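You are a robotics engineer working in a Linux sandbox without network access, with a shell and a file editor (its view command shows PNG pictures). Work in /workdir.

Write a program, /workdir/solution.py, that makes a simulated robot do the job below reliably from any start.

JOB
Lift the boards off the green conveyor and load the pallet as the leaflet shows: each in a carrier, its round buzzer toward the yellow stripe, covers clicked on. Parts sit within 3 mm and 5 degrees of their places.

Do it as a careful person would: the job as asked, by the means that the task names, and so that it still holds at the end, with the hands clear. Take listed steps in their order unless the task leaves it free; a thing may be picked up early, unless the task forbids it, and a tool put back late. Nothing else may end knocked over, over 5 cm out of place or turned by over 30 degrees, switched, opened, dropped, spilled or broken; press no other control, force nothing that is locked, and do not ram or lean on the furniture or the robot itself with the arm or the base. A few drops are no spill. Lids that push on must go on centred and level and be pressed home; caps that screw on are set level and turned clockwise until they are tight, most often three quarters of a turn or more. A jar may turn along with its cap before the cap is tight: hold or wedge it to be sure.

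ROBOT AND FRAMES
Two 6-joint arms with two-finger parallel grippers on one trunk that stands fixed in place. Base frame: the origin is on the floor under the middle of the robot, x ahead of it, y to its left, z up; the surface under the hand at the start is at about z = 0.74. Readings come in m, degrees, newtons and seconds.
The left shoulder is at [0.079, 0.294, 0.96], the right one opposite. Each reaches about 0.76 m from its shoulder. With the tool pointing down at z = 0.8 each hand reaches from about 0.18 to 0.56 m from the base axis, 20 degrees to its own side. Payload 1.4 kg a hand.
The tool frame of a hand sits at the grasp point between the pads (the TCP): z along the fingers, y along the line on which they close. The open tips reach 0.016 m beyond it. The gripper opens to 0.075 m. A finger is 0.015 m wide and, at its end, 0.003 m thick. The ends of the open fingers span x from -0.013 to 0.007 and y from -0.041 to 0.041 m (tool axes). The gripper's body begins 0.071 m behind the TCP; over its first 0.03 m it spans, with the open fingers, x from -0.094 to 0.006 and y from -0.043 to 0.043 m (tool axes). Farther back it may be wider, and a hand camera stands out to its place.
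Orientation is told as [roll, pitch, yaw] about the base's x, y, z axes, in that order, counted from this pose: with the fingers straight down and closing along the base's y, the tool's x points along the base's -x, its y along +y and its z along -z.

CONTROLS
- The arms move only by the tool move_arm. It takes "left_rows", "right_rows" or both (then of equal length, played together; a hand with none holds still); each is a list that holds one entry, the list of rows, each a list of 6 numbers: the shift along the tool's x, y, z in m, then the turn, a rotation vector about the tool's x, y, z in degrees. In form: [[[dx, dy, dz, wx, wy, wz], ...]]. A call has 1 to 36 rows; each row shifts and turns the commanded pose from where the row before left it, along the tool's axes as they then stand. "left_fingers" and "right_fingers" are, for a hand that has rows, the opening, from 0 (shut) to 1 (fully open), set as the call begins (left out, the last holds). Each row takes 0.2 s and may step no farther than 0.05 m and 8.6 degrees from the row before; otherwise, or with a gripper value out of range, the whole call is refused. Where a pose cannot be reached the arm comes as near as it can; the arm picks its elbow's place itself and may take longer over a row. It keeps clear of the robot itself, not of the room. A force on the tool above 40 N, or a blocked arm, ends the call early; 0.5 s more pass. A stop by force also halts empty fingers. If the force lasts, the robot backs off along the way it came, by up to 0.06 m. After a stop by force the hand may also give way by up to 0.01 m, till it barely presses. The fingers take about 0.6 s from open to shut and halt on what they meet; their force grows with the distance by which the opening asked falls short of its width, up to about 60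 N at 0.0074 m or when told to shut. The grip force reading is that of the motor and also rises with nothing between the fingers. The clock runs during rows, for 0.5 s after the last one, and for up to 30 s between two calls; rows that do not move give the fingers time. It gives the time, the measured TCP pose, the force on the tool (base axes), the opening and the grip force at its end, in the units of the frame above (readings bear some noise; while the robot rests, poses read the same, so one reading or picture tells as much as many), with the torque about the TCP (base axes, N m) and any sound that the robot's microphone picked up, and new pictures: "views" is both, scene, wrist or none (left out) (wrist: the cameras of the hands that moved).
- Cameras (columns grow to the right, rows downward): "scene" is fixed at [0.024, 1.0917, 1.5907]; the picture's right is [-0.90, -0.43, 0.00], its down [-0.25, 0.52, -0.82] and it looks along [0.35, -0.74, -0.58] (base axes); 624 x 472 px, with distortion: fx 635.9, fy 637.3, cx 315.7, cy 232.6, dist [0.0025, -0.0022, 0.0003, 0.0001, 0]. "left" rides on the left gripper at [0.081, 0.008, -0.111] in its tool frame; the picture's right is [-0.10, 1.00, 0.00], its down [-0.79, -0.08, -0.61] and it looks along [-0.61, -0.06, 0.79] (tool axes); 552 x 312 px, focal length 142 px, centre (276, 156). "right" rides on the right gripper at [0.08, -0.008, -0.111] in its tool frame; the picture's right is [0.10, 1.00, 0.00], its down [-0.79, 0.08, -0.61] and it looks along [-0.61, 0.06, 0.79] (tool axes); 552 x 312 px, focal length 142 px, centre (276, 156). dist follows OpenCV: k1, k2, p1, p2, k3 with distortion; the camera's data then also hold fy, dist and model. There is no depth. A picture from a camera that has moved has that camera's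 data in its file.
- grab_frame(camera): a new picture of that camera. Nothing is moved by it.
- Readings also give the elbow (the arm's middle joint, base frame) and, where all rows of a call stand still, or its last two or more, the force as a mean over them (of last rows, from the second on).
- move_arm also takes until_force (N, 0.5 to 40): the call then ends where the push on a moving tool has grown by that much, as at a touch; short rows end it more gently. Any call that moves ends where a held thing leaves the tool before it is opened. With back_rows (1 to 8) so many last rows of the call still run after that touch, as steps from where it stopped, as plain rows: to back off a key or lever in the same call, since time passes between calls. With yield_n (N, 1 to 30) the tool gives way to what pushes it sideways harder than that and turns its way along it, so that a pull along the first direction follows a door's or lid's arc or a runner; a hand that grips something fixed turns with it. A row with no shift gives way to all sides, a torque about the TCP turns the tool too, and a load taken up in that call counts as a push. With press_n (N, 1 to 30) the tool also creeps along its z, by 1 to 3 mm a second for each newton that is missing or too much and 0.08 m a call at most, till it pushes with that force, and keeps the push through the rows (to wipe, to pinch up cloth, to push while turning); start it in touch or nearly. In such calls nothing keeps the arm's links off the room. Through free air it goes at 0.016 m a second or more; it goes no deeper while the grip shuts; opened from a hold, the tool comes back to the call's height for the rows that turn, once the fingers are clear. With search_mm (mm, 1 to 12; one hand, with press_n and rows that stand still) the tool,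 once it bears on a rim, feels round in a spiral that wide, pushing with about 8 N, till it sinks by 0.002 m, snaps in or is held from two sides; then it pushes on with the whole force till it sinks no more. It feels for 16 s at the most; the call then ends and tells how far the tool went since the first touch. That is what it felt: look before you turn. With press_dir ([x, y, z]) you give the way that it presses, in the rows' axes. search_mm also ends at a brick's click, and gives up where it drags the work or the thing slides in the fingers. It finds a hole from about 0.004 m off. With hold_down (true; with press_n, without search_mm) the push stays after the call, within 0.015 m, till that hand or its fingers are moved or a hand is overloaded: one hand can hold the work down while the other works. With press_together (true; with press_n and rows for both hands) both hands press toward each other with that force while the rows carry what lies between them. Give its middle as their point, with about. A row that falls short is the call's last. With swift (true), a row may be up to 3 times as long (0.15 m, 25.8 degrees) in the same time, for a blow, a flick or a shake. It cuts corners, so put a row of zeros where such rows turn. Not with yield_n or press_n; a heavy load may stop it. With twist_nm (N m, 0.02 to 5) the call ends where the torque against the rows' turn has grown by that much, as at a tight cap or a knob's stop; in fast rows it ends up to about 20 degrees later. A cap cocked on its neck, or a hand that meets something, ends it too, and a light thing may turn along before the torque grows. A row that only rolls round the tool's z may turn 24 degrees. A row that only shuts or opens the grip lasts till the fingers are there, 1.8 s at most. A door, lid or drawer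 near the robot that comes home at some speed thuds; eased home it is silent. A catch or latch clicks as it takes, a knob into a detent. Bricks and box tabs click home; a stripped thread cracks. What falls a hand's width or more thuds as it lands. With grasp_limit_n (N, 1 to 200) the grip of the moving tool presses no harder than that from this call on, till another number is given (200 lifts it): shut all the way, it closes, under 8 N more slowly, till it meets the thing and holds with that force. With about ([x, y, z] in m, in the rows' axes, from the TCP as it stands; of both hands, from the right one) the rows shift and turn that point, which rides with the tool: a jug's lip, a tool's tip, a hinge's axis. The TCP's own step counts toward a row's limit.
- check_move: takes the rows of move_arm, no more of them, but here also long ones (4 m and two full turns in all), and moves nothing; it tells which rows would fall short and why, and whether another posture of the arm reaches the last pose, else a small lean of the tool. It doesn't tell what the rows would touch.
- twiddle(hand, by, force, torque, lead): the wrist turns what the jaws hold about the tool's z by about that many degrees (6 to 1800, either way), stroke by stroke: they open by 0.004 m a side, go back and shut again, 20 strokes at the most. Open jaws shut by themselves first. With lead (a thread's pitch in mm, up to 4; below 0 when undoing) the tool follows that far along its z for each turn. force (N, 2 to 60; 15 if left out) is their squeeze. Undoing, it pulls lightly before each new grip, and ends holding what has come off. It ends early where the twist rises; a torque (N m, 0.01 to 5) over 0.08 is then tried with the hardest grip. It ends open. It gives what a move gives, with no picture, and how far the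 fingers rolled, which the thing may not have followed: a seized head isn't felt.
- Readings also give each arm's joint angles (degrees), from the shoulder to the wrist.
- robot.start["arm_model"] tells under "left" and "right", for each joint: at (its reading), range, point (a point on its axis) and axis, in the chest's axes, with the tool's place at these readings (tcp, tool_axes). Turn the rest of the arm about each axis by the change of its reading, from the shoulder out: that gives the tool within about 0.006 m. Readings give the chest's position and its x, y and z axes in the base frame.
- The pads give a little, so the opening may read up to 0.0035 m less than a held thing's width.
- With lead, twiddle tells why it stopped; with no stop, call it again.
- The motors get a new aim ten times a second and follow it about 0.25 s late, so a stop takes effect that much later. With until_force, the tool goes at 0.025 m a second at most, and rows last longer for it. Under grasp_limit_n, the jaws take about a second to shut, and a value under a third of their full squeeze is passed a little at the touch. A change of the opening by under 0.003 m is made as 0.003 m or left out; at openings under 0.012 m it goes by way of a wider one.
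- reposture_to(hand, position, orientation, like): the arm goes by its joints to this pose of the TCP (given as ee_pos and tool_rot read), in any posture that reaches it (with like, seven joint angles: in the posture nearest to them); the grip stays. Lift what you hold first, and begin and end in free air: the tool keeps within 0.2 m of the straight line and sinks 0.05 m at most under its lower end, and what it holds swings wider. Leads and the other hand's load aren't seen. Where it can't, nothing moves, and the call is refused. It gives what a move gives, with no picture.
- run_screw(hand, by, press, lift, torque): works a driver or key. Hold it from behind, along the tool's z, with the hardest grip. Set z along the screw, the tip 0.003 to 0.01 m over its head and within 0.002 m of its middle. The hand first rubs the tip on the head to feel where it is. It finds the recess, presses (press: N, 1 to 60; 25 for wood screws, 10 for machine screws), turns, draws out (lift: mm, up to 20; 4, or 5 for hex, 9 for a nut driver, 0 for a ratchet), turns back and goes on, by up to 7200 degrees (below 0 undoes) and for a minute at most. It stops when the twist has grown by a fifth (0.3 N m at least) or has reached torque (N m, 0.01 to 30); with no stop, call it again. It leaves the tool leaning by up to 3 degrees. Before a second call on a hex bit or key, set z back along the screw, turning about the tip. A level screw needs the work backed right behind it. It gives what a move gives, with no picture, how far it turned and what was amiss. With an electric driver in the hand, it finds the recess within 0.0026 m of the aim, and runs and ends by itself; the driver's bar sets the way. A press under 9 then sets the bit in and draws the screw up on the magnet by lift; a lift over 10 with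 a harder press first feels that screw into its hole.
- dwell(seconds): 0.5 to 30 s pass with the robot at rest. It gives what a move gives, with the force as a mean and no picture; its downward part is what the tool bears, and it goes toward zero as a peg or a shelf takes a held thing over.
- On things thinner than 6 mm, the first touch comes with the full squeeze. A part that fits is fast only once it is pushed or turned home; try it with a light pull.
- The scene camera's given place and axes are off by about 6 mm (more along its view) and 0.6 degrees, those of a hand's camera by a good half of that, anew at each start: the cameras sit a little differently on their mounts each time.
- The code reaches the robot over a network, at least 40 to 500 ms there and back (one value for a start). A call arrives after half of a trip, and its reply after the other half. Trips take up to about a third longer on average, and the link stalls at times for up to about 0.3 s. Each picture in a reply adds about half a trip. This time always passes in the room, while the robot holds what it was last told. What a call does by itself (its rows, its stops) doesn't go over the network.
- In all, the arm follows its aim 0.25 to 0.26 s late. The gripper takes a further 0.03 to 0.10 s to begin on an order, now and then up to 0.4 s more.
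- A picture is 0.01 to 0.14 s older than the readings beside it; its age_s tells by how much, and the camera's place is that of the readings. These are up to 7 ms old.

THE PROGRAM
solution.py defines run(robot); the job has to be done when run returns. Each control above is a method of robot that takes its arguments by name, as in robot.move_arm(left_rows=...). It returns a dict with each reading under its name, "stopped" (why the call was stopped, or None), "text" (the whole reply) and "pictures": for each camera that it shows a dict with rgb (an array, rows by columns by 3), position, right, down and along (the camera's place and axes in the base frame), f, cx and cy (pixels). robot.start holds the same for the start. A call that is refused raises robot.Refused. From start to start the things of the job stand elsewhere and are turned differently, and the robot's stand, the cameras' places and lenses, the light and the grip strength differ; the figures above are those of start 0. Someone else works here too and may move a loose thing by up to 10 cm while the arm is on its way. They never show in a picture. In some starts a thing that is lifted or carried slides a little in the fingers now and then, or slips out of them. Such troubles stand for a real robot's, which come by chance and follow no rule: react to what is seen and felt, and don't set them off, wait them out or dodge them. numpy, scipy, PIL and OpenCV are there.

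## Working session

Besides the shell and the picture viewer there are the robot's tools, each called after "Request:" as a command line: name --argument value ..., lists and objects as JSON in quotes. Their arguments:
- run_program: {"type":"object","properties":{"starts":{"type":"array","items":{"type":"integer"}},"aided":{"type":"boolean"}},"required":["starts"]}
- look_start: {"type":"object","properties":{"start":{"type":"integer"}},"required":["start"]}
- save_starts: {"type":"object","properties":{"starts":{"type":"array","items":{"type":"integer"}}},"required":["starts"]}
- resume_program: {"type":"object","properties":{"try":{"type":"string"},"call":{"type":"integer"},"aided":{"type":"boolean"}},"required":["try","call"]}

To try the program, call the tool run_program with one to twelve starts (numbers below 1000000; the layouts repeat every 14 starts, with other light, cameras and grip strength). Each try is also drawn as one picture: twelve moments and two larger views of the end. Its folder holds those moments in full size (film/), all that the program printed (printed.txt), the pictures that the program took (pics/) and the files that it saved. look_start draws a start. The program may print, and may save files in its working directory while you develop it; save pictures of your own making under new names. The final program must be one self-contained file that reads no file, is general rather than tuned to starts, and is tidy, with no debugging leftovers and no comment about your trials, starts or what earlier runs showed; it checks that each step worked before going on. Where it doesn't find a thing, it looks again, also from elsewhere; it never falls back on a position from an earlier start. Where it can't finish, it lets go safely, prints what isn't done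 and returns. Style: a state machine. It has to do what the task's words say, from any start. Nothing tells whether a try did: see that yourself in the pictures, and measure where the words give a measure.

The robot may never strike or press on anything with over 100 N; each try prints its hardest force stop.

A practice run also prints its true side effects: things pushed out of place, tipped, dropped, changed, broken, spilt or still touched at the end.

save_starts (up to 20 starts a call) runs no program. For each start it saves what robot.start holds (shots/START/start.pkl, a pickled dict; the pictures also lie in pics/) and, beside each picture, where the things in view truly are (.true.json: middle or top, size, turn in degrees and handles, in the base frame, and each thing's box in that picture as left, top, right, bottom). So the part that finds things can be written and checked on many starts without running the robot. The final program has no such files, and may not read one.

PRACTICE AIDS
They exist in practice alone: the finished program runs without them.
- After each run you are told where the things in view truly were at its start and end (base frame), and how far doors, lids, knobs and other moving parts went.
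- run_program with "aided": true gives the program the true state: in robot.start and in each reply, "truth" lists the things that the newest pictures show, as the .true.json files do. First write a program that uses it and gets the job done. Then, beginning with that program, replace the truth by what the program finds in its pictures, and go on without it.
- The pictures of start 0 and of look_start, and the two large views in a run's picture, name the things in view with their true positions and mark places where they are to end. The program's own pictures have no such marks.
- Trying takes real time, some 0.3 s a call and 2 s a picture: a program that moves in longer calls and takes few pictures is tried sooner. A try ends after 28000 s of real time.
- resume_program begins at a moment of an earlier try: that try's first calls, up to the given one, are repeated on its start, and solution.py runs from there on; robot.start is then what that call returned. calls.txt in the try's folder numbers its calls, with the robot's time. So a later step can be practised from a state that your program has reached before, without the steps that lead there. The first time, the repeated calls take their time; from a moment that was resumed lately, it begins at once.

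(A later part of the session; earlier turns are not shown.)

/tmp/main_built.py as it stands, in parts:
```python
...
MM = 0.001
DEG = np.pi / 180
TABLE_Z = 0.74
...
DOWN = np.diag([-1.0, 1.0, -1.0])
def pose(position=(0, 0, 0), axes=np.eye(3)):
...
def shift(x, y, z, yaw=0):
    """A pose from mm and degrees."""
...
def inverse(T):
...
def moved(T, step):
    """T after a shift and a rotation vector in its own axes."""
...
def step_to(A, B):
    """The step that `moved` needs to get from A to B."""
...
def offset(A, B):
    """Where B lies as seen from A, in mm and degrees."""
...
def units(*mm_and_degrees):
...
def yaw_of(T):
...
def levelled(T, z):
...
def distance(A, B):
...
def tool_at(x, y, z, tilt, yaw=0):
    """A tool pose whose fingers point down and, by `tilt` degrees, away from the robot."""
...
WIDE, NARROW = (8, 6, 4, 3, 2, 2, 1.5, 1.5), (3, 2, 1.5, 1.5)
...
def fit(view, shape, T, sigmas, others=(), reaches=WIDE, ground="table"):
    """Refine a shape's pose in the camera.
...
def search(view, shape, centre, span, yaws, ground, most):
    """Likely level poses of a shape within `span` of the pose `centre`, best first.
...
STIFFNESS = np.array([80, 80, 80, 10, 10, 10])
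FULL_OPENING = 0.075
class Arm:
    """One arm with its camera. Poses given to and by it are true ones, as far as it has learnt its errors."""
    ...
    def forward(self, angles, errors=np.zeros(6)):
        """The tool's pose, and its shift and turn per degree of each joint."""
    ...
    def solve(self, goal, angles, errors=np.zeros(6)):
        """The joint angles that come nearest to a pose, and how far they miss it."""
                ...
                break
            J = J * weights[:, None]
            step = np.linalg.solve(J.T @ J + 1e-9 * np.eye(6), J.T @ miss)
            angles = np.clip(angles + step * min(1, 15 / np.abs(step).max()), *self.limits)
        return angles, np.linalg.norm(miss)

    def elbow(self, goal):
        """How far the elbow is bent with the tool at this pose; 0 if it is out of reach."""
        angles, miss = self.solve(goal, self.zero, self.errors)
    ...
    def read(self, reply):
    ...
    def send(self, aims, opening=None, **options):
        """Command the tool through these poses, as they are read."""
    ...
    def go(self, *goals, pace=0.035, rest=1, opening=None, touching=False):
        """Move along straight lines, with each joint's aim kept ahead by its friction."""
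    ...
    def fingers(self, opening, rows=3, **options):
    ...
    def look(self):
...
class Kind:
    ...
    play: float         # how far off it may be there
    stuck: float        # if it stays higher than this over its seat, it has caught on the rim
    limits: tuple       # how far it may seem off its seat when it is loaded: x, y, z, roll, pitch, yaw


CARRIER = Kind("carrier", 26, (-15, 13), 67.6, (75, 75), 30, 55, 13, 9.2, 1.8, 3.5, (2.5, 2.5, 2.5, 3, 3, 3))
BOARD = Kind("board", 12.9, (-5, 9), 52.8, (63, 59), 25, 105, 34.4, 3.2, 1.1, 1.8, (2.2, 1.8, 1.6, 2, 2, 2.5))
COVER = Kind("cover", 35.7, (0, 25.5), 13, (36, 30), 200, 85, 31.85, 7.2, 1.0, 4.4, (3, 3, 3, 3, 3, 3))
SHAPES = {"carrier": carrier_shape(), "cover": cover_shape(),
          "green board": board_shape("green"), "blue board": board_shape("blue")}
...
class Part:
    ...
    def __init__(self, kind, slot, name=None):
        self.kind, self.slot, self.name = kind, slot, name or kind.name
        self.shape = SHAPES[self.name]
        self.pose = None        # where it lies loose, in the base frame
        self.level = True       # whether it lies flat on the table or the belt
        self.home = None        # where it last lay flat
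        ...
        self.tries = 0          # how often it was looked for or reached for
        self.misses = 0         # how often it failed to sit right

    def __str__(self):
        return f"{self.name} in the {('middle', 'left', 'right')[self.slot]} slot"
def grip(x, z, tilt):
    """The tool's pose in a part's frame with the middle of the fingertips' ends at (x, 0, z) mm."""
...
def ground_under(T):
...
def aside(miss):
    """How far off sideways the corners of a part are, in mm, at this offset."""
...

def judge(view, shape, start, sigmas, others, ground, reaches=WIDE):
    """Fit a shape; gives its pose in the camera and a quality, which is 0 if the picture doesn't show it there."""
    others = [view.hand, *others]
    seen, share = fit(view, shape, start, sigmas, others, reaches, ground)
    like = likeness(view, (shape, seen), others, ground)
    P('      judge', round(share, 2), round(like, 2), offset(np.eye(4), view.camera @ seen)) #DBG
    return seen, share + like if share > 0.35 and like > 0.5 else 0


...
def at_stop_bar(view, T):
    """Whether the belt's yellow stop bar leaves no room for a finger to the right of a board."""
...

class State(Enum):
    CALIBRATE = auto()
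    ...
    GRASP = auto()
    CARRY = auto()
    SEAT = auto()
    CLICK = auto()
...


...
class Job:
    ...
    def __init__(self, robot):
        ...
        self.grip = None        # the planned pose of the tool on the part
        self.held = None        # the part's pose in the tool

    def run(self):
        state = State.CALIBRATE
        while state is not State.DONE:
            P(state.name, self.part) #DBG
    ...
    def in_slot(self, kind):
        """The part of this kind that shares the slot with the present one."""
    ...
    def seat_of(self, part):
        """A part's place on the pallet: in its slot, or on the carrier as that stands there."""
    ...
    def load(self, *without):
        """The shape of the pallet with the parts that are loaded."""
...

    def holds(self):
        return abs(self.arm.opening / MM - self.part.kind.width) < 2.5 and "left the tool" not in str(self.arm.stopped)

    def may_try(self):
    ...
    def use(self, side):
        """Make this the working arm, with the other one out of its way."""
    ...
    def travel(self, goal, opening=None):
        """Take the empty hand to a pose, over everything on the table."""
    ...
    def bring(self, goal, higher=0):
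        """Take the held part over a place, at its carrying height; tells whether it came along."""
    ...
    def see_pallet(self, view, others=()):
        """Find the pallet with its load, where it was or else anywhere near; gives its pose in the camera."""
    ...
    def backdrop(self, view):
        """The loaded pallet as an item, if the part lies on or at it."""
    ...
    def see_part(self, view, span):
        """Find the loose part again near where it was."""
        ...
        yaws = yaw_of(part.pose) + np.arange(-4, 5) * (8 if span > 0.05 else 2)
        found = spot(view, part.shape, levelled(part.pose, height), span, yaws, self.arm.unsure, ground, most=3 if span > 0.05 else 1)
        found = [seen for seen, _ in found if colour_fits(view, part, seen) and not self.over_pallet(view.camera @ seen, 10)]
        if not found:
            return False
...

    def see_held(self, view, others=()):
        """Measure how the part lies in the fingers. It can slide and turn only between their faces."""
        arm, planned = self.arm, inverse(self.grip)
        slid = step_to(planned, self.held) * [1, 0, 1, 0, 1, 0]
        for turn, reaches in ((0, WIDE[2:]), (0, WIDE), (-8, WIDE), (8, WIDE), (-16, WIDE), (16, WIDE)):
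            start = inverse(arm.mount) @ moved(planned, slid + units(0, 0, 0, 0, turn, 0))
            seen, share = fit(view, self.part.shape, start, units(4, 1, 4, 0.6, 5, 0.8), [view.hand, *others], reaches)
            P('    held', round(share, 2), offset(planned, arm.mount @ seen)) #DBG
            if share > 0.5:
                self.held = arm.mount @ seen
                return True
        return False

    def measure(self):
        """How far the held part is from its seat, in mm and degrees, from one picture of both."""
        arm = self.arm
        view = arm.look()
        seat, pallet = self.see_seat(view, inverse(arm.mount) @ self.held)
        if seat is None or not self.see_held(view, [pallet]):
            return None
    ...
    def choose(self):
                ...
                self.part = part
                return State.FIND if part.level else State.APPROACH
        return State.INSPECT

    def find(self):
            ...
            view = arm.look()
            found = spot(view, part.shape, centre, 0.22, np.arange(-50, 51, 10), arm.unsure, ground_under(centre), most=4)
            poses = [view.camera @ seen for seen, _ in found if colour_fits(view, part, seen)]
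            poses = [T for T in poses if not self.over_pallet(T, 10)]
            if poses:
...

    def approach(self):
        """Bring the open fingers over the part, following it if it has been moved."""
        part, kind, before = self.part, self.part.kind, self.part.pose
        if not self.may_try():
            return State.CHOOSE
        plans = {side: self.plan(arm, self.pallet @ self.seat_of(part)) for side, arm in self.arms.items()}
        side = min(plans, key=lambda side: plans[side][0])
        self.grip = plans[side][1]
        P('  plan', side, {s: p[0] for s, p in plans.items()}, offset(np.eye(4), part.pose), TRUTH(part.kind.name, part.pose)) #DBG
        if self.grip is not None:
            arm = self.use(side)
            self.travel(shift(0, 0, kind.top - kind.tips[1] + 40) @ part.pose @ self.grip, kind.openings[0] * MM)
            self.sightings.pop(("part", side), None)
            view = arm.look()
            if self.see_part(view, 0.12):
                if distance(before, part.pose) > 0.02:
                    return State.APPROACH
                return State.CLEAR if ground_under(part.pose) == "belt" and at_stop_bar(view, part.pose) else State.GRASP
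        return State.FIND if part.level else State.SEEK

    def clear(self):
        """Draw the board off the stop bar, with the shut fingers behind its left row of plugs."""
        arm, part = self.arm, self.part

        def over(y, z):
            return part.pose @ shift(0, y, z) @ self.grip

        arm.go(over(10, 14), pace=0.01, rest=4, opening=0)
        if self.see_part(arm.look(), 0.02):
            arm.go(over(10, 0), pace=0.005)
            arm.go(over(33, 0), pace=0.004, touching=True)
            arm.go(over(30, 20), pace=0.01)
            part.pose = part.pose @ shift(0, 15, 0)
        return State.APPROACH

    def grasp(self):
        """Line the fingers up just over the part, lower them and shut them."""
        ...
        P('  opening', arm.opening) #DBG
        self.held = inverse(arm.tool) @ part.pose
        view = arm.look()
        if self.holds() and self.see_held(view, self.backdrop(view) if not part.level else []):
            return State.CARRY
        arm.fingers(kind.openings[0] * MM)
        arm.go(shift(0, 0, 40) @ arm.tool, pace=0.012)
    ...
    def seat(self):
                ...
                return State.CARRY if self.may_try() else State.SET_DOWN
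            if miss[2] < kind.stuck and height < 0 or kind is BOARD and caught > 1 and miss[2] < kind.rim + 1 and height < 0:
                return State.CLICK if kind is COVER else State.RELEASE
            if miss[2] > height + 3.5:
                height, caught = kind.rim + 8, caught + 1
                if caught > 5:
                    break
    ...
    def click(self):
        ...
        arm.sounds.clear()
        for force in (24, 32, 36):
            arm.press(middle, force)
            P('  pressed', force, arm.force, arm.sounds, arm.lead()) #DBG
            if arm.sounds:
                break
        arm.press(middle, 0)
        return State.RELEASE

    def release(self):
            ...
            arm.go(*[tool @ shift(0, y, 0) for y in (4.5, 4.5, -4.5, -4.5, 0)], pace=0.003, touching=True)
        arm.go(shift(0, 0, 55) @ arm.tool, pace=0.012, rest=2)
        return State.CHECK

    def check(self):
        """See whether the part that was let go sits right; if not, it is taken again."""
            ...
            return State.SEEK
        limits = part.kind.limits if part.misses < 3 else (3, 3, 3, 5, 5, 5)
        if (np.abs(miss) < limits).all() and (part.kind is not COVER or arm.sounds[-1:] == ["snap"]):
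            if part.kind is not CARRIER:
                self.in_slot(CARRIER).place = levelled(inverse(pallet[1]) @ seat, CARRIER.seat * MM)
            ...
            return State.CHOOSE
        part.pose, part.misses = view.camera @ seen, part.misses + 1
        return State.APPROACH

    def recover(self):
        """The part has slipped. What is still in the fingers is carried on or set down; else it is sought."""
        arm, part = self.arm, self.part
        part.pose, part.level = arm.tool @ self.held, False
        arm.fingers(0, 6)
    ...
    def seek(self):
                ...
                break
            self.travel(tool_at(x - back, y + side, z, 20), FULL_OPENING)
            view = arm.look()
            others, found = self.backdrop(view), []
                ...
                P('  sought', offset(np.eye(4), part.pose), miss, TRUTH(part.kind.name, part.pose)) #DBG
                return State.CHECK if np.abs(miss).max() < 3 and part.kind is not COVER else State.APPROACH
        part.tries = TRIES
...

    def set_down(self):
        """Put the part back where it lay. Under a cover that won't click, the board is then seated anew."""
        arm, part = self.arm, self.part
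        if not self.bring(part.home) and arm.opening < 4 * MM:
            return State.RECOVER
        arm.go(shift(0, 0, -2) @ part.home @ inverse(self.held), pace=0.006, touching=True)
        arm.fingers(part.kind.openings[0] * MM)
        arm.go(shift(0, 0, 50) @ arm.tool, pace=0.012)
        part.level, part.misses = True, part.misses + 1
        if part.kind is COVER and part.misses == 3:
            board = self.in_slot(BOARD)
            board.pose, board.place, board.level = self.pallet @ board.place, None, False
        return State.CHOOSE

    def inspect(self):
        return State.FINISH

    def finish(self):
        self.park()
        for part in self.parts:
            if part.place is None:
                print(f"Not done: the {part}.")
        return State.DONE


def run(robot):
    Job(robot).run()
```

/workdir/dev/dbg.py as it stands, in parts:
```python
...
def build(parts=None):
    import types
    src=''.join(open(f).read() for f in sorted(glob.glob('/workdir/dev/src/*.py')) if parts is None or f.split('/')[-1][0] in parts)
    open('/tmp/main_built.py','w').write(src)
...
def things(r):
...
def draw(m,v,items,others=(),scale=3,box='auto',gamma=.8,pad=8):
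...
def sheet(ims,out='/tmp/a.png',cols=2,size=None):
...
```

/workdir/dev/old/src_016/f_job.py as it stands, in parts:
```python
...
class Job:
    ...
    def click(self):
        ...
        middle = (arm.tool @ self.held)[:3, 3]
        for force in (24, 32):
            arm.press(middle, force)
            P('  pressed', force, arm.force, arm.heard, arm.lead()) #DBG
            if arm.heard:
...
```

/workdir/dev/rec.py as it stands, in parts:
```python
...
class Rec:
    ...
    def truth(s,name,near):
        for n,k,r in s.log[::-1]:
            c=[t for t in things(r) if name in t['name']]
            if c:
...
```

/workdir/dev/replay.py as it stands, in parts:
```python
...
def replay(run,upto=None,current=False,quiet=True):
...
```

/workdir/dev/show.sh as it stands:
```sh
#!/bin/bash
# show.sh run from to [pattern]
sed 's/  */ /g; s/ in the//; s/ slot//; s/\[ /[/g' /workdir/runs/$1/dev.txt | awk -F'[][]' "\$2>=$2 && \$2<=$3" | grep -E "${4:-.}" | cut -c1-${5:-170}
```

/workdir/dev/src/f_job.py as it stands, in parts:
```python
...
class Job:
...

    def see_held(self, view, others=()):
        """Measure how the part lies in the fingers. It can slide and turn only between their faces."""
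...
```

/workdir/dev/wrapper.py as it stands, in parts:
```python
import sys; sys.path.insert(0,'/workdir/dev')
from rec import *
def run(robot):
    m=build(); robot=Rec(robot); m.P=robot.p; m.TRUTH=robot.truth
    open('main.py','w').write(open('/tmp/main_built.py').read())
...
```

View /tmp/a.png

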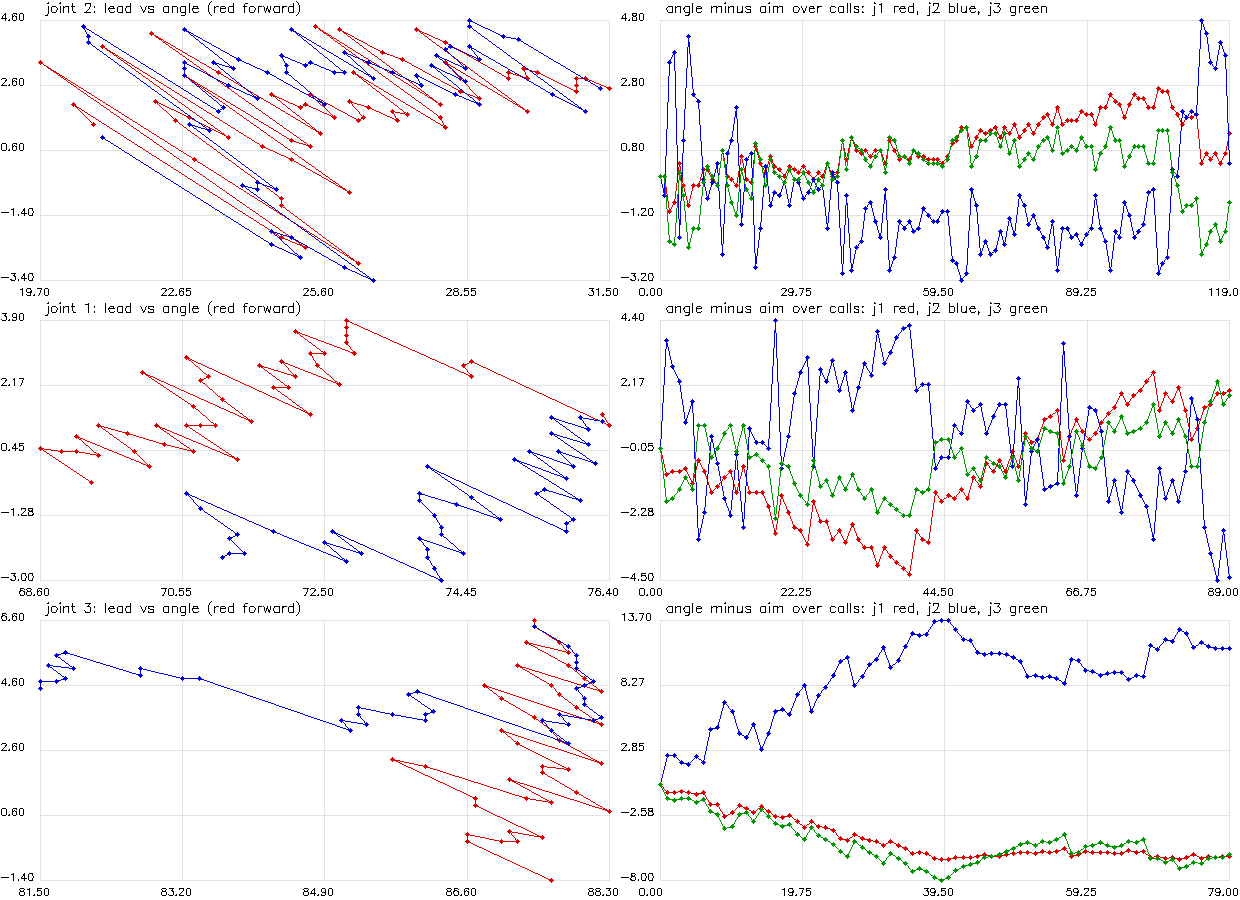

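```bash
cd /workdir/dev; cp wrapper.py ../solution.py; cat > stats.py <<'EOF'
import sys,re,glob,collections,numpy as np
S=collections.defaultdict(list)
for f in sorted(sum([glob.glob(f'/workdir/runs/{p}*/dev.txt') for p in sys.argv[1:]],[])):
    st=kind=''
    for l in open(f):
        w=l.split()
        if len(w)>2 and w[1].isupper() and w[1]!='CHECKED': st=w[1]; kind='board' if 'board' in l else w[2]
        elif w[1] in('held','pallet','carrier','fingers') and w[2][0].isdigit(): S[w[1],st if w[1]=='pallet' else '',kind].append(float(w[2]))
        elif w[1]=='pressed' and 'snap' in l: S['snap','',''].append(float(w[2]))
        elif w[1]=='judge' and float(w[2])>.35 and float(w[3])>.5: S['judge share',st,kind].append(float(w[2])); S['judge like',st,kind].append(float(w[3]))
for k in sorted(S): print(*k,len(S[k]),np.percentile(S[k],[0,3,15,50,100]).round(2))
EOF
python3 stats.py 017; grep -h colour ../runs/017*/dev.txt | grep board | sed 's/.*colour//; s/\(\.[0-9][0-9]\)[0-9]*/\1/g' | sort | awk 'NR%8==0' | tr '\n' ' '
```

```text
carrier  board 121 [0.44 0.5  0.64 0.75 0.91]
carrier  cover 108 [0.38 0.49 0.56 0.64 0.84]
fingers  None 8 [0.87 0.88 0.89 0.93 0.95]
held  board 132 [0.29 0.35 0.53 0.62 0.76]
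held  carrier 73 [0.56 0.57 0.61 0.64 0.73]
held  cover 109 [0.56 0.64 0.68 0.73 0.83]
judge like APPROACH board 26 [0.57 0.59 0.68 0.72 0.8 ]
judge like APPROACH carrier 20 [0.59 0.61 0.78 0.82 0.89]
judge like APPROACH cover 24 [0.54 0.56 0.74 0.92 0.97]
judge like CALIBRATE None 10 [0.76 0.76 0.77 0.88 0.97]
judge like CHECK board 17 [0.73 0.73 0.73 0.75 0.79]
judge like CHECK carrier 12 [0.68 0.69 0.72 0.76 0.78]
judge like CHECK cover 13 [0.72 0.72 0.75 0.82 0.84]
judge like CLEAR board 2 [0.63 0.63 0.64 0.66 0.69]
judge like FIND board 16 [0.54 0.54 0.69 0.76 0.85]
judge like FIND carrier 29 [0.79 0.8  0.89 0.93 0.95]
judge like FIND cover 34 [0.56 0.58 0.62 0.94 0.97]
judge like GRASP board 27 [0.58 0.62 0.66 0.7  0.79]
judge like GRASP carrier 13 [0.74 0.74 0.76 0.79 0.85]
judge like GRASP cover 22 [0.81 0.81 0.81 0.89 0.97]
judge share APPROACH board 26 [0.52 0.58 0.64 0.7  0.79]
judge share APPROACH carrier 20 [0.39 0.4  0.65 0.8  0.85]
judge share APPROACH cover 24 [0.38 0.39 0.39 0.74 0.86]
judge share CALIBRATE None 10 [0.47 0.48 0.54 0.78 0.94]
judge share CHECK board 17 [0.62 0.63 0.66 0.72 0.8 ]
judge share CHECK carrier 12 [0.82 0.82 0.82 0.83 0.88]
judge share CHECK cover 13 [0.77 0.77 0.78 0.83 0.89]
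judge share CLEAR board 2 [0.73 0.73 0.73 0.74 0.74]
judge share FIND board 16 [0.47 0.48 0.52 0.57 0.75]
judge share FIND carrier 29 [0.54 0.56 0.63 0.73 0.84]
judge share FIND cover 34 [0.36 0.39 0.43 0.72 0.87]
judge share GRASP board 27 [0.57 0.58 0.61 0.68 0.74]
judge share GRASP carrier 13 [0.72 0.72 0.74 0.79 0.81]
judge share GRASP cover 22 [0.56 0.57 0.6  0.76 0.85]
pallet APPROACH board 7 [0.75 0.76 0.78 0.8  0.88]
pallet APPROACH cover 2 [0.77 0.77 0.77 0.77 0.77]
pallet CALIBRATE None 24 [0.11 0.11 0.58 0.93 0.95]
pallet CARRY board 18 [0.77 0.78 0.82 0.85 0.89]
pallet CARRY carrier 12 [0.82 0.82 0.83 0.88 0.92]
pallet CARRY cover 13 [0.79 0.79 0.82 0.84 0.9 ]
pallet CHECK board 17 [0.76 0.76 0.82 0.84 0.88]
pallet CHECK carrier 12 [0.83 0.83 0.83 0.88 0.91]
pallet CHECK cover 13 [0.79 0.79 0.81 0.84 0.91]
pallet GRASP board 15 [0.77 0.77 0.77 0.8  0.84]
pallet GRASP cover 8 [0.77 0.77 0.78 0.78 0.81]
pallet SEAT board 86 [0.77 0.78 0.79 0.83 0.87]
pallet SEAT carrier 49 [0.79 0.81 0.82 0.86 0.91]
pallet SEAT cover 82 [0.72 0.73 0.76 0.82 0.9 ]
snap   13 [24. 24. 24. 24. 36.]
 {'green board': 0.18, 'blue board': 0.81}  {'green board': 0.53, 'blue board': 0.26}  {'green board': 0.65, 'blue board': 0.22}  {'green board': 0.69, 'blue board': 0.21}  {'green board': 0.70, 'blue board': 0.21}  {'green board': 0.73, 'blue board': 0.19} 
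```

```bash
cd /workdir/dev; grep -h " held 0.[1-4]" ../runs/017*/dev.txt | sed 's/  */ /g' | head -12;  ./show.sh 017_start4 135 146 "held" ; cat > t40.py <<'EOF'
from replay import *
m,job,fits=replay(sys.argv[1],int(sys.argv[2])+1)
F=[f for f in fits if f['by']=='see_held']; ims=[]
for c in map(int,sys.argv[3:]):
    f=[f for f in F if f['call']==c][0]; print(c,f['q'])
    ims+= [draw(m,f['view'],[(f['shape'],f['T'])],f['others'],5,pad=10)]
    b=f['view']; ims+=[draw(m,b,[],[],5,box=(190,110,360,260))]
sheet(ims,cols=2,size=640)
EOF
time python3 t40.py 017_start4 143 135 143
```

```text
[143] held 0.49 [-1.94 0.13 -0.28 -0.04 1.15 0.21]
[143] held 0.34 [-0.6 -0.23 1.06 -0.02 6.63 0.19]
[143] held 0.35 [-3.33 0.16 -1.39 0.01 -3.66 0.25]
[143] held 0.34 [-1.1 -0.24 1.32 -0.04 7.6 0.16]
[167] held 0.47 [ 2.3 0.14 0.19 -0.13 -0.3 -0.11]
[167] held 0.48 [ 1.87 -0.04 0.73 -0.04 -0.08 -0.1 ]
[167] held 0.46 [ 2.33 0.1 0.25 -0.11 -0.52 -0.13]
[167] held 0.47 [ 2.26 0.16 0.2 -0.13 -0.11 -0.09]
[167] held 0.32 [-1.17 -0.3 1.32 -0.05 -2.84 -0.23]
[167] held 0.29 [ 3.14 -0.19 0.85 -0. 7.17 0.33]
[135] held 0.55 [-2.66 0.04 0.78 0.13 1.19 0.3 ]
[137] held 0.51 [-2.06 0.25 -0. 0.01 1.18 0.41]
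[139] held 0.53 [-1.86 0.28 -0.36 0.06 1.08 0.35]
[141] held 0.53 [-1.89 0.28 -0.42 0.03 1.21 0.39]
[143] held 0.5 [-1.95 0.13 -0.27 -0.04 1.15 0.21]
[143] held 0.49 [-1.94 0.13 -0.28 -0.04 1.15 0.21]
[143] held 0.5 [-1.84 0.15 -0.21 -0.04 0.79 0.22]
[143] held 0.34 [-0.6 -0.23 1.06 -0.02 6.63 0.19]
[143] held 0.35 [-3.33 0.16 -1.39 0.01 -3.66 0.25]
[143] held 0.34 [-1.1 -0.24 1.32 -0.04 7.6 0.16]
[146] held 0.52 [-2.51 0.04 0.55 0.03 1.23 0.24]
135 0.5497812007507551
143 0.495422355404614
real	0m19.606s
user	0m19.065s
sys	0m0.200s
```

View /tmp/a.png

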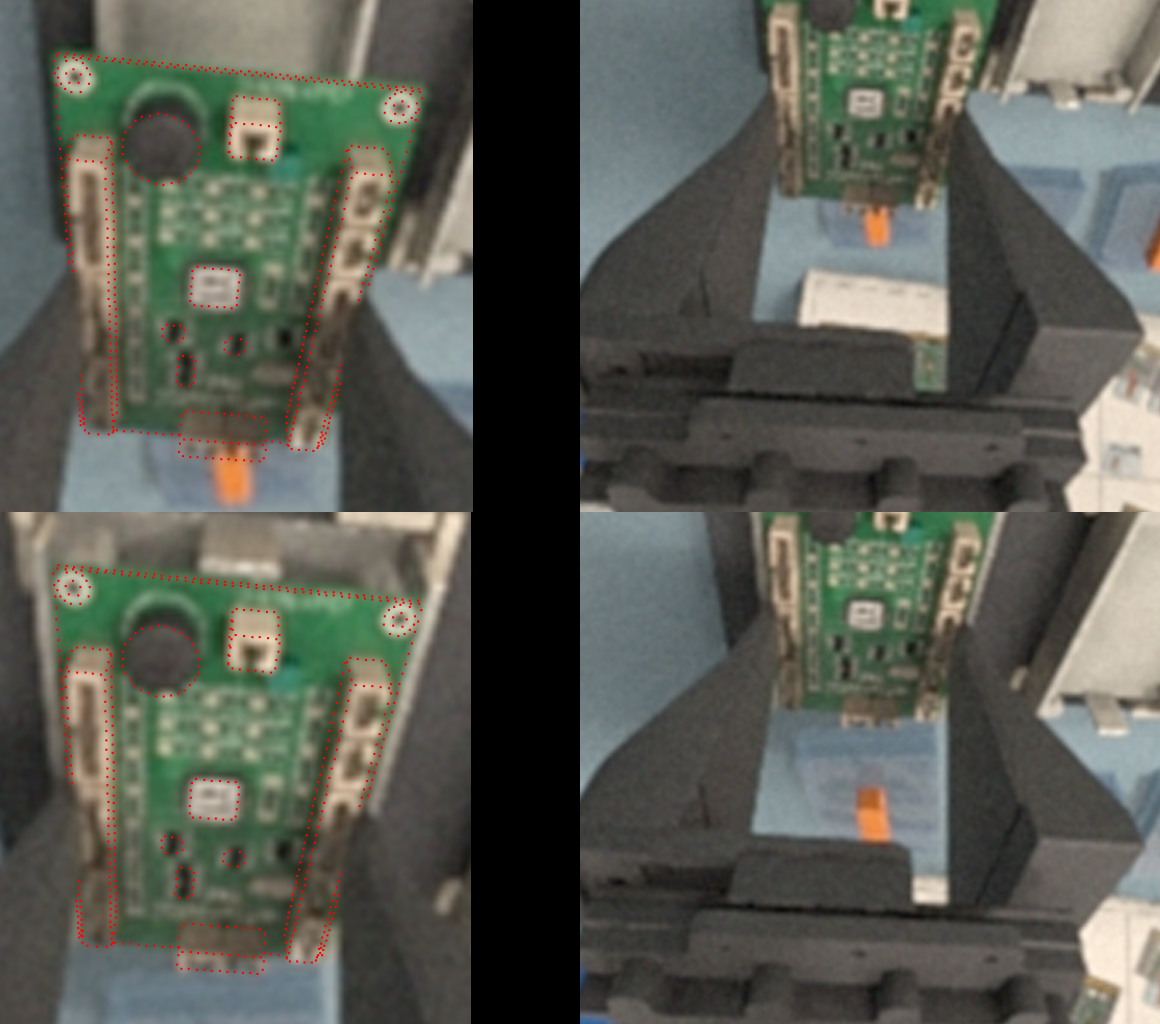

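```bash
cd /workdir/dev; cat > edit.py <<'EOF'
def sub(f,old,new):
    p='/workdir/dev/src/'+{'a':'a_geo','b':'b_shapes','c':'c_vision','d':'d_arm','e':'e_world','f':'f_job'}[f]+'.py'; s=open(p).read()
    assert s.count(old)==1,(s.count(old),old[:80]); open(p,'w').write(s.replace(old,new))
def method(f,name,new,indent='    '):
    "replace a whole def"
    import re
    p='/workdir/dev/src/'+{'a':'a_geo','b':'b_shapes','c':'c_vision','d':'d_arm','e':'e_world','f':'f_job'}[f]+'.py'; s=open(p).read()
    m=re.search(rf'^{indent}def {name}\(.*\n(?:{indent}    .*\n|\n(?={indent}    ))*',s,re.M); assert m,name
    open(p,'w').write(s[:m.start()]+new.strip('\n')+'\n'+s[m.end():])
EOF
python3 - <<'EOF'
from edit import *
sub('d','''            J = J * weights[:, None]
            step = np.linalg.solve(J.T @ J + 1e-9 * np.eye(6), J.T @ miss)
''','''            J = J * weights[:, None]
            pull = J.T @ miss
            J[:, (angles <= self.limits[0]) & (pull < 0) | (angles >= self.limits[1]) & (pull > 0)] = 0
            step = np.linalg.solve(J.T @ J + (1e-9 + 1e-4 * miss @ miss) * np.eye(6), J.T @ miss)
            if np.abs(step).max() < 1e-3:
                break
''')
method('d','press','''
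    def press(self, point, push):
        """Push through a point with a force in newtons, by aiming the soft joints beyond their places."""
        tool, J = self.forward(self.angles, self.errors)
        torques = J.T @ np.r_[push, np.cross(point - tool[:3, 3], push)] / DEG
        wanted = torques / STIFFNESS / DEG + self.bias + self.slack * np.clip(torques / 0.3, -1, 1)
        lead = self.lead()
        shares = [*np.linspace(0.1, 1, 10), 1, 1]
        self.send([self.forward(self.angles + lead + (wanted - lead) * share)[0] for share in shares])
''')
sub('e','''    stuck: float        # if it stays higher than this over its seat, it has caught on the rim
    limits: tuple       # how far it may seem off its seat when it is loaded: x, y, z, roll, pitch, yaw
''','''    low: float          # how near over its seat it has to come before it is pressed or let go
''')
sub('e',', 3.5, (2.5, 2.5, 2.5, 3, 3, 3))',', 3.5)')
sub('e','3.2, 1.1, 1.8, (2.2, 1.8, 1.6, 2, 2, 2.5))','3.2, 1.8, 4.7)')
sub('e',', 4.4, (3, 3, 3, 3, 3, 3))',', 4.4)')
sub('e','''        self.misses = 0         # how often it failed to sit right
''','''        self.misses = 0         # how often it failed to sit right
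        self.clicked = False
''')
sub('e','''def judge(''','''def perch(miss):
    """How much a board at this offset seems to lie on its carrier's far end tab, and on its left wall."""
    return np.array([miss[0] - miss[4], miss[1] + miss[3]])


def judge(''')
method('e','spot','''
def spot(view, shape, centre, span, yaws, sigmas, ground, others=(), most=3, turns=(0,)):
    """Poses in the camera, with their quality, at which the picture shows a shape near `centre`."""
    found = []
    for start, score in search(view, shape, centre, span, yaws, ground, most):
        if distance(start, centre) > 0.03:
            closer = search(view, shape, start, 0.025, yaw_of(start) + np.array([-8, -4, 0, 4, 8]), ground, 1)
            start, score = closer[0] if closer else (start, 0)
        if score > 0.3:
            start = inverse(view.camera) @ start
            tried = [judge(view, shape, start @ shift(0, 0, 0, turn), sigmas(start), others, ground) for turn in turns]
            found.append(max(tried, key=lambda item: item[1]))
    return [item for item in found if item[1]]
''','')
sub('e','''    others = [view.hand, *others]
    seen, share''','''    others, ground = [view.hand, *others], "belt" if ground == "belt" else "table"
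    seen, share''')
sub('e','share > 0.35 and like > 0.5 else 0','share > 0.35 and like > 0.5 and share + like > 1 else 0')
sub('e','''        self.shape = SHAPES[self.name]
''','''        self.shape = SHAPES[self.name]
        self.turns = (0, 180) if kind is BOARD else (0,)    # the ways round that it can be told apart
''')
sub('f','    CARRY = auto()\n','    DRAG = auto()\n    CARRY = auto()\n')
sub('f','''        self.held = None        # the part's pose in the tool
''','''        self.held = None        # the part's pose in the tool
        self.clarity = 0        # how clearly the last picture showed it there
        self.goal = None        # its seat, as last seen
        self.stopover = None    # where it is to be set down instead
''')
sub('f','''    def holds(self):''','''    def sits(self, part, miss):
        """Whether a part that is seen at this offset from its seat is loaded."""
        if part.kind is BOARD and part.misses < 4 and (np.abs(perch(miss)) > (2.7 if part.misses else 2, 3)).any():
            return False
        return (np.abs(miss) < (3, 3, 3.5, 4, 4, 4)).all() and (part.clicked or part.kind is not COVER)

    def holds(self):''')
method('f','plan','''
    def plan(self, goal):
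        """The arm and the most upright grip with which it works easily at the part and at a goal, or None."""
        part = self.part
        steepest = 34 if any(other.kind is COVER and other.place is not None for other in self.parts) else 42
        turn = shift(0, 0, 0, 180 if abs(yaw_of(part.pose)) > 115 else 0)
        options = []
        for side, arm in self.arms.items():
            for tilt in range(6, steepest + 1, 2):
                G, elbow = turn @ grip(*part.kind.tips, tilt), 180
                for T in (part.pose, goal, shift(0, 0, 50) @ part.pose, shift(0, 0, 50) @ goal):
                    elbow = elbow and min(elbow, arm.elbow(T @ G))
                if elbow > 24:
                    options.append((tilt + max(tilt - 28, 0) + max(62 - elbow, 0) + 1.5 * max(44 - elbow, 0), side, G))
                    P('      option', side, tilt, round(elbow), round(options[-1][0])) if 0 else 0 #DBG
                if elbow > 62:
                    break
        return min(options, key=lambda option: option[0])[1:] if options else None

    def stopovers(self):
        """Free places on the table for a part that can't go to its seat yet, or not with one grip."""
        home = [self.part.home] if self.part.home is not None and not self.part.level else []
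        return home + [shift(330, y, 740, yaw) for yaw in (0, -90, 90) for y in (310, -310)]
''')
sub('f','''        found = spot(view, part.shape, levelled(part.pose, height), span, yaws, self.arm.unsure, ground, most=3 if span > 0.05 else 1)
''','''        found = spot(view, part.shape, levelled(part.pose, height), span, yaws, self.arm.unsure, ground,
                     most=3 if span > 0.05 else 1, turns=part.turns if span > 0.05 else (0,))
''')
method('f','see_held','''
    def see_held(self, view, others=()):
        """Measure how the part lies in the fingers. It can slide and turn only between their faces."""
        arm, planned = self.arm, inverse(self.grip)
        slid = step_to(planned, self.held) * [1, 0, 1, 0, 1, 0]
        best, clarity = None, 0.37
        for x, pitch in ((0, 0), (-7, 0), (7, 0), (0, -8), (0, 8), (0, -16), (0, 16)):
            start = inverse(arm.mount) @ moved(planned, slid + units(x, 0, 0, 0, pitch, 0))
            seen, share = fit(view, self.part.shape, start, units(4, 1, 4, 0.6, 5, 0.8), [view.hand, *others],
                              WIDE if x or pitch else WIDE[2:])
            P('    held', round(share, 2), offset(planned, arm.mount @ seen)) #DBG
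            if share > clarity:
                best, clarity = seen, share + 0.02
            if share > self.clarity - 0.08:
                break
        if best is not None:
            self.held, self.clarity = arm.mount @ best, max(clarity, 0.5)
        return best is not None
''')
sub('f','return State.FIND if part.level else State.APPROACH\n        return State.INSPECT','return State.FIND if part.pose is None else State.APPROACH\n        return State.INSPECT')
sub('f','''            found = spot(view, part.shape, centre, 0.22, np.arange(-50, 51, 10), arm.unsure, ground_under(centre), most=4)
''','''            found = spot(view, part.shape, centre, 0.22, np.arange(-50, 51, 10), arm.unsure, ground_under(centre),
                         most=4, turns=part.turns)
''')
method('f','approach','''
    def approach(self):
        """Choose an arm and a grip, and bring the open fingers over the part; follow it if it has been moved."""
        part, kind, before = self.part, self.part.kind, self.part.pose
        if not self.may_try():
            return State.CHOOSE
        seat = self.pallet @ self.seat_of(part)
        blocked = kind is COVER and self.in_slot(BOARD).place is None
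        for goal in ([] if blocked else [seat]) + self.stopovers():
            plan = self.plan(goal)
            if plan:
                break
        else:
            return State.FIND if part.level else State.SEEK
        arm, self.grip, self.stopover = self.use(plan[0]), plan[1], None if goal is seat else goal
        P('  plan', plan[0], round(offset(DOWN4, self.grip)[4]), round(arm.elbow(goal @ self.grip)), offset(np.eye(4), part.pose), TRUTH(part.kind.name, part.pose)) #DBG
        self.travel(shift(0, 0, kind.top - kind.tips[1] + 40) @ part.pose @ self.grip, kind.openings[0] * MM)
        self.sightings.pop(("part", arm.side), None)
        view = arm.look()
        if not self.see_part(view, 0.12):
            return State.FIND if part.level else State.SEEK
        if np.abs(offset(before, part.pose)).max() > 20:
            return State.APPROACH
        self.to_bar = 0 #DBG
        return State.CLEAR if ground_under(part.pose) == "belt" and part.level and at_stop_bar(view, self.facing()) else State.GRASP
''')
sub('f','''    def holds(self):''','''    def facing(self):
        """The part's pose, turned round if need be so that its x points away from the hand."""
        return self.part.pose @ shift(0, 0, 0, 0 if self.grip[1, 1] > 0 else 180)

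    def holds(self):''')
method('f','clear','''
    def clear(self):
        """Draw the board off the stop bar, with the shut fingers behind its left row of plugs."""
        arm, part = self.arm, self.part

        def along(y, z):
            return pose(self.facing()[:3, 1] * y * MM + [0, 0, z * MM]) @ part.pose

        arm.go(along(10, 14) @ self.grip, pace=0.01, rest=4, opening=0)
        if self.see_part(arm.look(), 0.02):
            arm.go(along(10, 0) @ self.grip, pace=0.005)
            arm.go(along(38, 0) @ self.grip, pace=0.004, touching=True)
            arm.go(along(34, 20) @ self.grip, pace=0.01)
            part.pose = along(20, 0)
        return State.APPROACH
''')
sub('f','''        self.held = inverse(arm.tool) @ part.pose
        view = arm.look()
        if self.holds() and self.see_held(view, self.backdrop(view) if not part.level else []):
            return State.CARRY
''','''        self.held, self.clarity = inverse(arm.tool) @ part.pose, 0.58
        view = arm.look()
        if self.holds() and self.see_held(view, [] if part.level else self.backdrop(view)):
            if self.stopover is not None:
                return State.SET_DOWN
            perched = kind is BOARD and np.abs(offset(self.pallet @ self.seat_of(part), part.pose)).max() < 6
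            return State.DRAG if perched and part.misses != 3 else State.CARRY
''')
method('f','carry','''
    def drag(self):
        """Slide a board off the tab or wall that it lies on; its low edge is in already and stops it."""
        arm, seat = self.arm, self.pallet @ self.seat_of(self.part)
        way = -perch(offset(seat, self.part.pose))
        push = seat[:3, :3] @ np.r_[3.5 * way / np.linalg.norm(way), -2]
        arm.press(seat[:3, 3], push)
        P('  dragged', way, arm.force) #DBG
        arm.press(seat[:3, 3], np.zeros(3))
        miss = self.measure()
        return State.RELEASE if miss is not None and aside(miss) < 3.5 else State.CARRY

    def carry(self):
        """Bring the part over its seat; if the pallet has been moved or isn't seen, follow it or look from higher up."""
        for higher in (0, 0, 50, 100, 0):
            seat = self.pallet @ self.seat_of(self.part)
            if not self.arm.elbow(seat @ inverse(self.held)):
                break
            if not self.bring(seat, higher):
                return State.RECOVER
            miss = self.measure()
            if miss is not None and aside(miss) < 12:
                return State.SEAT
        return State.SET_DOWN
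''')
sub('f','''            if miss[2] < kind.stuck and height < 0 or kind is BOARD and caught > 1 and miss[2] < kind.rim + 1 and height < 0:
''','''            if height < 0 and miss[2] < kind.low and aside(miss) < 3.5:
''')
sub('f','''            if miss[2] > height + 3.5:
                height, caught = kind.rim + 8, caught + 1
''','''            if height < 0 or miss[2] > height + 4:
                height, caught = kind.rim + 9, caught + 1
''')
sub('f','''        for force in (24, 32, 36):
            arm.press(middle, force)
''','''        for force in (24, 32):
            arm.press(middle, np.array([0, 0, -force]))
''')
sub('f','        arm.press(middle, 0)\n','        arm.press(middle, np.zeros(3))\n')
sub('f','''        arm.go(shift(0, 0, 55) @ arm.tool, pace=0.012, rest=2)
''','''        arm.go(shift(0, 0, 55) @ arm.tool, pace=0.012, rest=2)
        if part.kind is COVER and arm.sounds:
            part.clicked = arm.sounds[-1] == "snap"
''')
sub('f','''        limits = part.kind.limits if part.misses < 3 else (3, 3, 3, 5, 5, 5)
        if (np.abs(miss) < limits).all() and (part.kind is not COVER or arm.sounds[-1:] == ["snap"]):
''','''        if self.sits(part, miss):
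''')
sub('f','''        part.pose, part.misses = view.camera @ seen, part.misses + 1
        return State.APPROACH
''','''        part.pose, part.misses = view.camera @ seen, part.misses + 1
        if part.kind is COVER and not part.clicked and ("pop" in arm.sounds or part.misses % 2 == 0):
            # The board under it is in the way: the cover comes off again, and the board is seated anew.
            board = self.in_slot(BOARD)
            board.pose, board.place, board.misses = self.pallet @ board.place, None, 1
        return State.APPROACH
''')
sub('f','''            self.travel(tool_at(x - back, y + side, z, 20), FULL_OPENING)
''','''            tools = [tool_at(x - back, y + side, z, tilt) for tilt in (15, 25, 35)]
            self.travel(next((tool for tool in tools if arm.elbow(tool) > 40), tools[-1]), FULL_OPENING)
''')
sub('f','np.abs(miss).max() < 3 and part.kind is not COVER else','np.abs(miss).max() < 4 and (part.clicked or part.kind is not COVER) else')
method('f','set_down','''
    def set_down(self):
        """Put the part on a free place that the arm reaches with its present grip, and let go."""
        arm, part = self.arm, self.part
        places = [T for T in (self.stopover, part.home, *self.stopovers()) if T is not None]
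        place = next((T for T in places if arm.elbow(T @ inverse(self.held))), levelled(arm.tool @ self.held, TABLE_Z))
        if not self.bring(place) and arm.opening < 4 * MM:
            return State.RECOVER
        arm.go(shift(0, 0, 10) @ place @ inverse(self.held), pace=0.012)
        arm.go(shift(0, 0, -3) @ place @ inverse(self.held), pace=0.004, touching=True)
        arm.fingers(part.kind.openings[0] * MM)
        arm.go(shift(0, 0, 50) @ arm.tool, pace=0.012)
        part.pose, part.home, part.level = place, place, True
        return State.CHOOSE
''')
method('f','inspect','''
    def inspect(self):
        """Look over the covers once more; one that no picture shows in its place is sought again."""
        arm = self.arm
        doubtful = [part for part in self.parts if part.kind is COVER and part.place is not None]
        for y in (0, 100, -100):
            if not doubtful:
                return State.FINISH
            self.travel(self.pallet @ shift(-30, y, 160) @ tool_at(0, 0, 0, 20), FULL_OPENING)
            view = arm.look()
            pallet = self.see_pallet(view)
            for part in doubtful[:] if pallet is not None else []:
                seen, quality = judge(view, part.shape, pallet @ part.place, units(3, 3, 3, 3, 3, 2),
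                                      [(self.load(part), pallet)], "table", WIDE[2:])
                P('  inspected', part, quality, offset(pallet @ part.place, seen)) #DBG
                if quality and self.sits(part, offset(pallet @ part.place, seen)):
                    doubtful.remove(part)
        if not doubtful:
            return State.FINISH
        self.part = part = doubtful[0]
        part.pose, part.place = self.pallet @ part.place, None
        return State.SEEK
''')
sub('f','class State(Enum):','DOWN4 = pose((0, 0, 0), DOWN) #DBG\nclass State(Enum):')
sub('f',"        self.to_bar = 0 #DBG\n","")
s=open('rec.py').read().replace("c=[t for t in things(r) if name in t['name']]","c=[t for t in things(r) if name.replace('board','controller') in t['name']]"); open('rec.py','w').write(s)
EOF
python3 -c "
from dbg import *
m=build(); L=pickle.load(open('/workdir/runs/017_start4/log.pkl','rb'))
class R: start=L[0][2]
a=m.Arm(R,'left'); print(a.limits)
import time; t=time.time()
for p in ((.6,.13,.78,6),(.7,0,.8,20),(.42,-.08,.95,20),(.33,.31,.77,30),(.33,.31,.76,20,90),(.33,.31,.76,20,-90),(.33,.31,.76,6,-90)):
    q,e=a.solve(m.tool_at(*p),a.zero); print(p,q,round(e,4),m.offset(m.tool_at(*p),a.forward(q)[0]))
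print(time.time()-t)
"
```

```text
[[-146.  -86.   22.  -86.    4. -116.]
 [ 171.  116.  173.   86.  176.  116.]]
(0.6, 0.13, 0.78, 6) [16.69 79.22 22.   68.14 91.71 16.72] 0.0408 [30.31  9.15  0.56  1.41 -4.68 -0.26]
(0.7, 0, 0.8, 20) [25.56 79.54 22.   47.33 98.29 23.34] 0.1087 [ 74.68  37.75 -16.98   5.34 -11.65  -1.02]
(0.42, -0.08, 0.95, 20) [ 47.79  59.63  22.    83.27 104.65  45.84] 0.0114 [ 6.2   6.16  1.97  0.96 -0.91 -0.17]
(0.33, 0.31, 0.77, 30) [ -2.56   9.69 154.76 -14.41  88.71  -2.22] 0.0 [ 0.  0.  0. -0. -0. -0.]
(0.33, 0.31, 0.76, 20, 90) [  1.18  21.53 134.74  24.17 109.99  91.26] 0.0 [-0.  0.  0.  0.  0. -0.]
(0.33, 0.31, 0.76, 20, -90) [ -5.42  22.03 133.94  26.02  70.09 -95.77] 0.0 [-0. -0. -0. -0. -0.  0.]
(0.33, 0.31, 0.76, 6, -90) [  3.45  21.71 134.94  23.    84.   -86.53] 0.0 [ 0. -0.  0. -0. -0.  0.]
0.014632225036621094
```

```bash
cd /workdir/dev; cat > flow.sh <<'EOF'
#!/bin/bash
# flow.sh prefix : the unusual transitions of each try
for d in /workdir/runs/$1*; do echo -n "$(basename $d): "; python3 - $d <<'PY'
import sys,re
normal=dict(CALIBRATE='CHOOSE',CHOOSE='FIND INSPECT',FIND='APPROACH',APPROACH='GRASP',GRASP='CARRY',CARRY='SEAT',SEAT='RELEASE CLICK',CLICK='RELEASE',RELEASE='CHECK',CHECK='CHOOSE',INSPECT='FINISH')
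last=None; out=[]; t0=0
for l in open(sys.argv[1]+'/dev.txt'):
    w=l.split(); n=int(w[0][1:-1])
    if w[1].isupper() and w[1] not in('CHECKED','REPLAY'):
        who=''.join({'carrier':'c','green':'g','blue':'b','cover':'v','left':'L','middle':'M','right':'R'}.get(x,'') for x in w[2:])
        if last=='SEAT' and n-t0>16: out.append(f'(long seat {who} {t0}-{n})')
        if last and w[1] not in normal.get(last,'').split(): out.append(f'{n}:{last.lower()}>{w[1]} {who}')
        last=w[1]; t0=n
    elif w[1]=='reply':
        s=' '.join(k for k in ('pop','thud','left the tool','limit','crack') if k in l)+(' blocked' if 'blocked' in l and 'snap' not in l else '')
        if s: out.append(f'{n}:<{s}>')
    elif w[1]=='injected': out.append(f'{n}:<INJECTED>')
print(', '.join(out))
PY
done
EOF
chmod +x flow.sh; ./flow.sh 017_start4
```

```text
017_start4: (long seat gR 100-120), 124:check>APPROACH gR, 143:seat>CARRY gR, 160:check>APPROACH gR, 169:grasp>APPROACH gR, (long seat gR 179-201), 205:check>APPROACH gR, 240:grasp>APPROACH bM, (long seat vM 296-322), (long seat vL 343-365)
```

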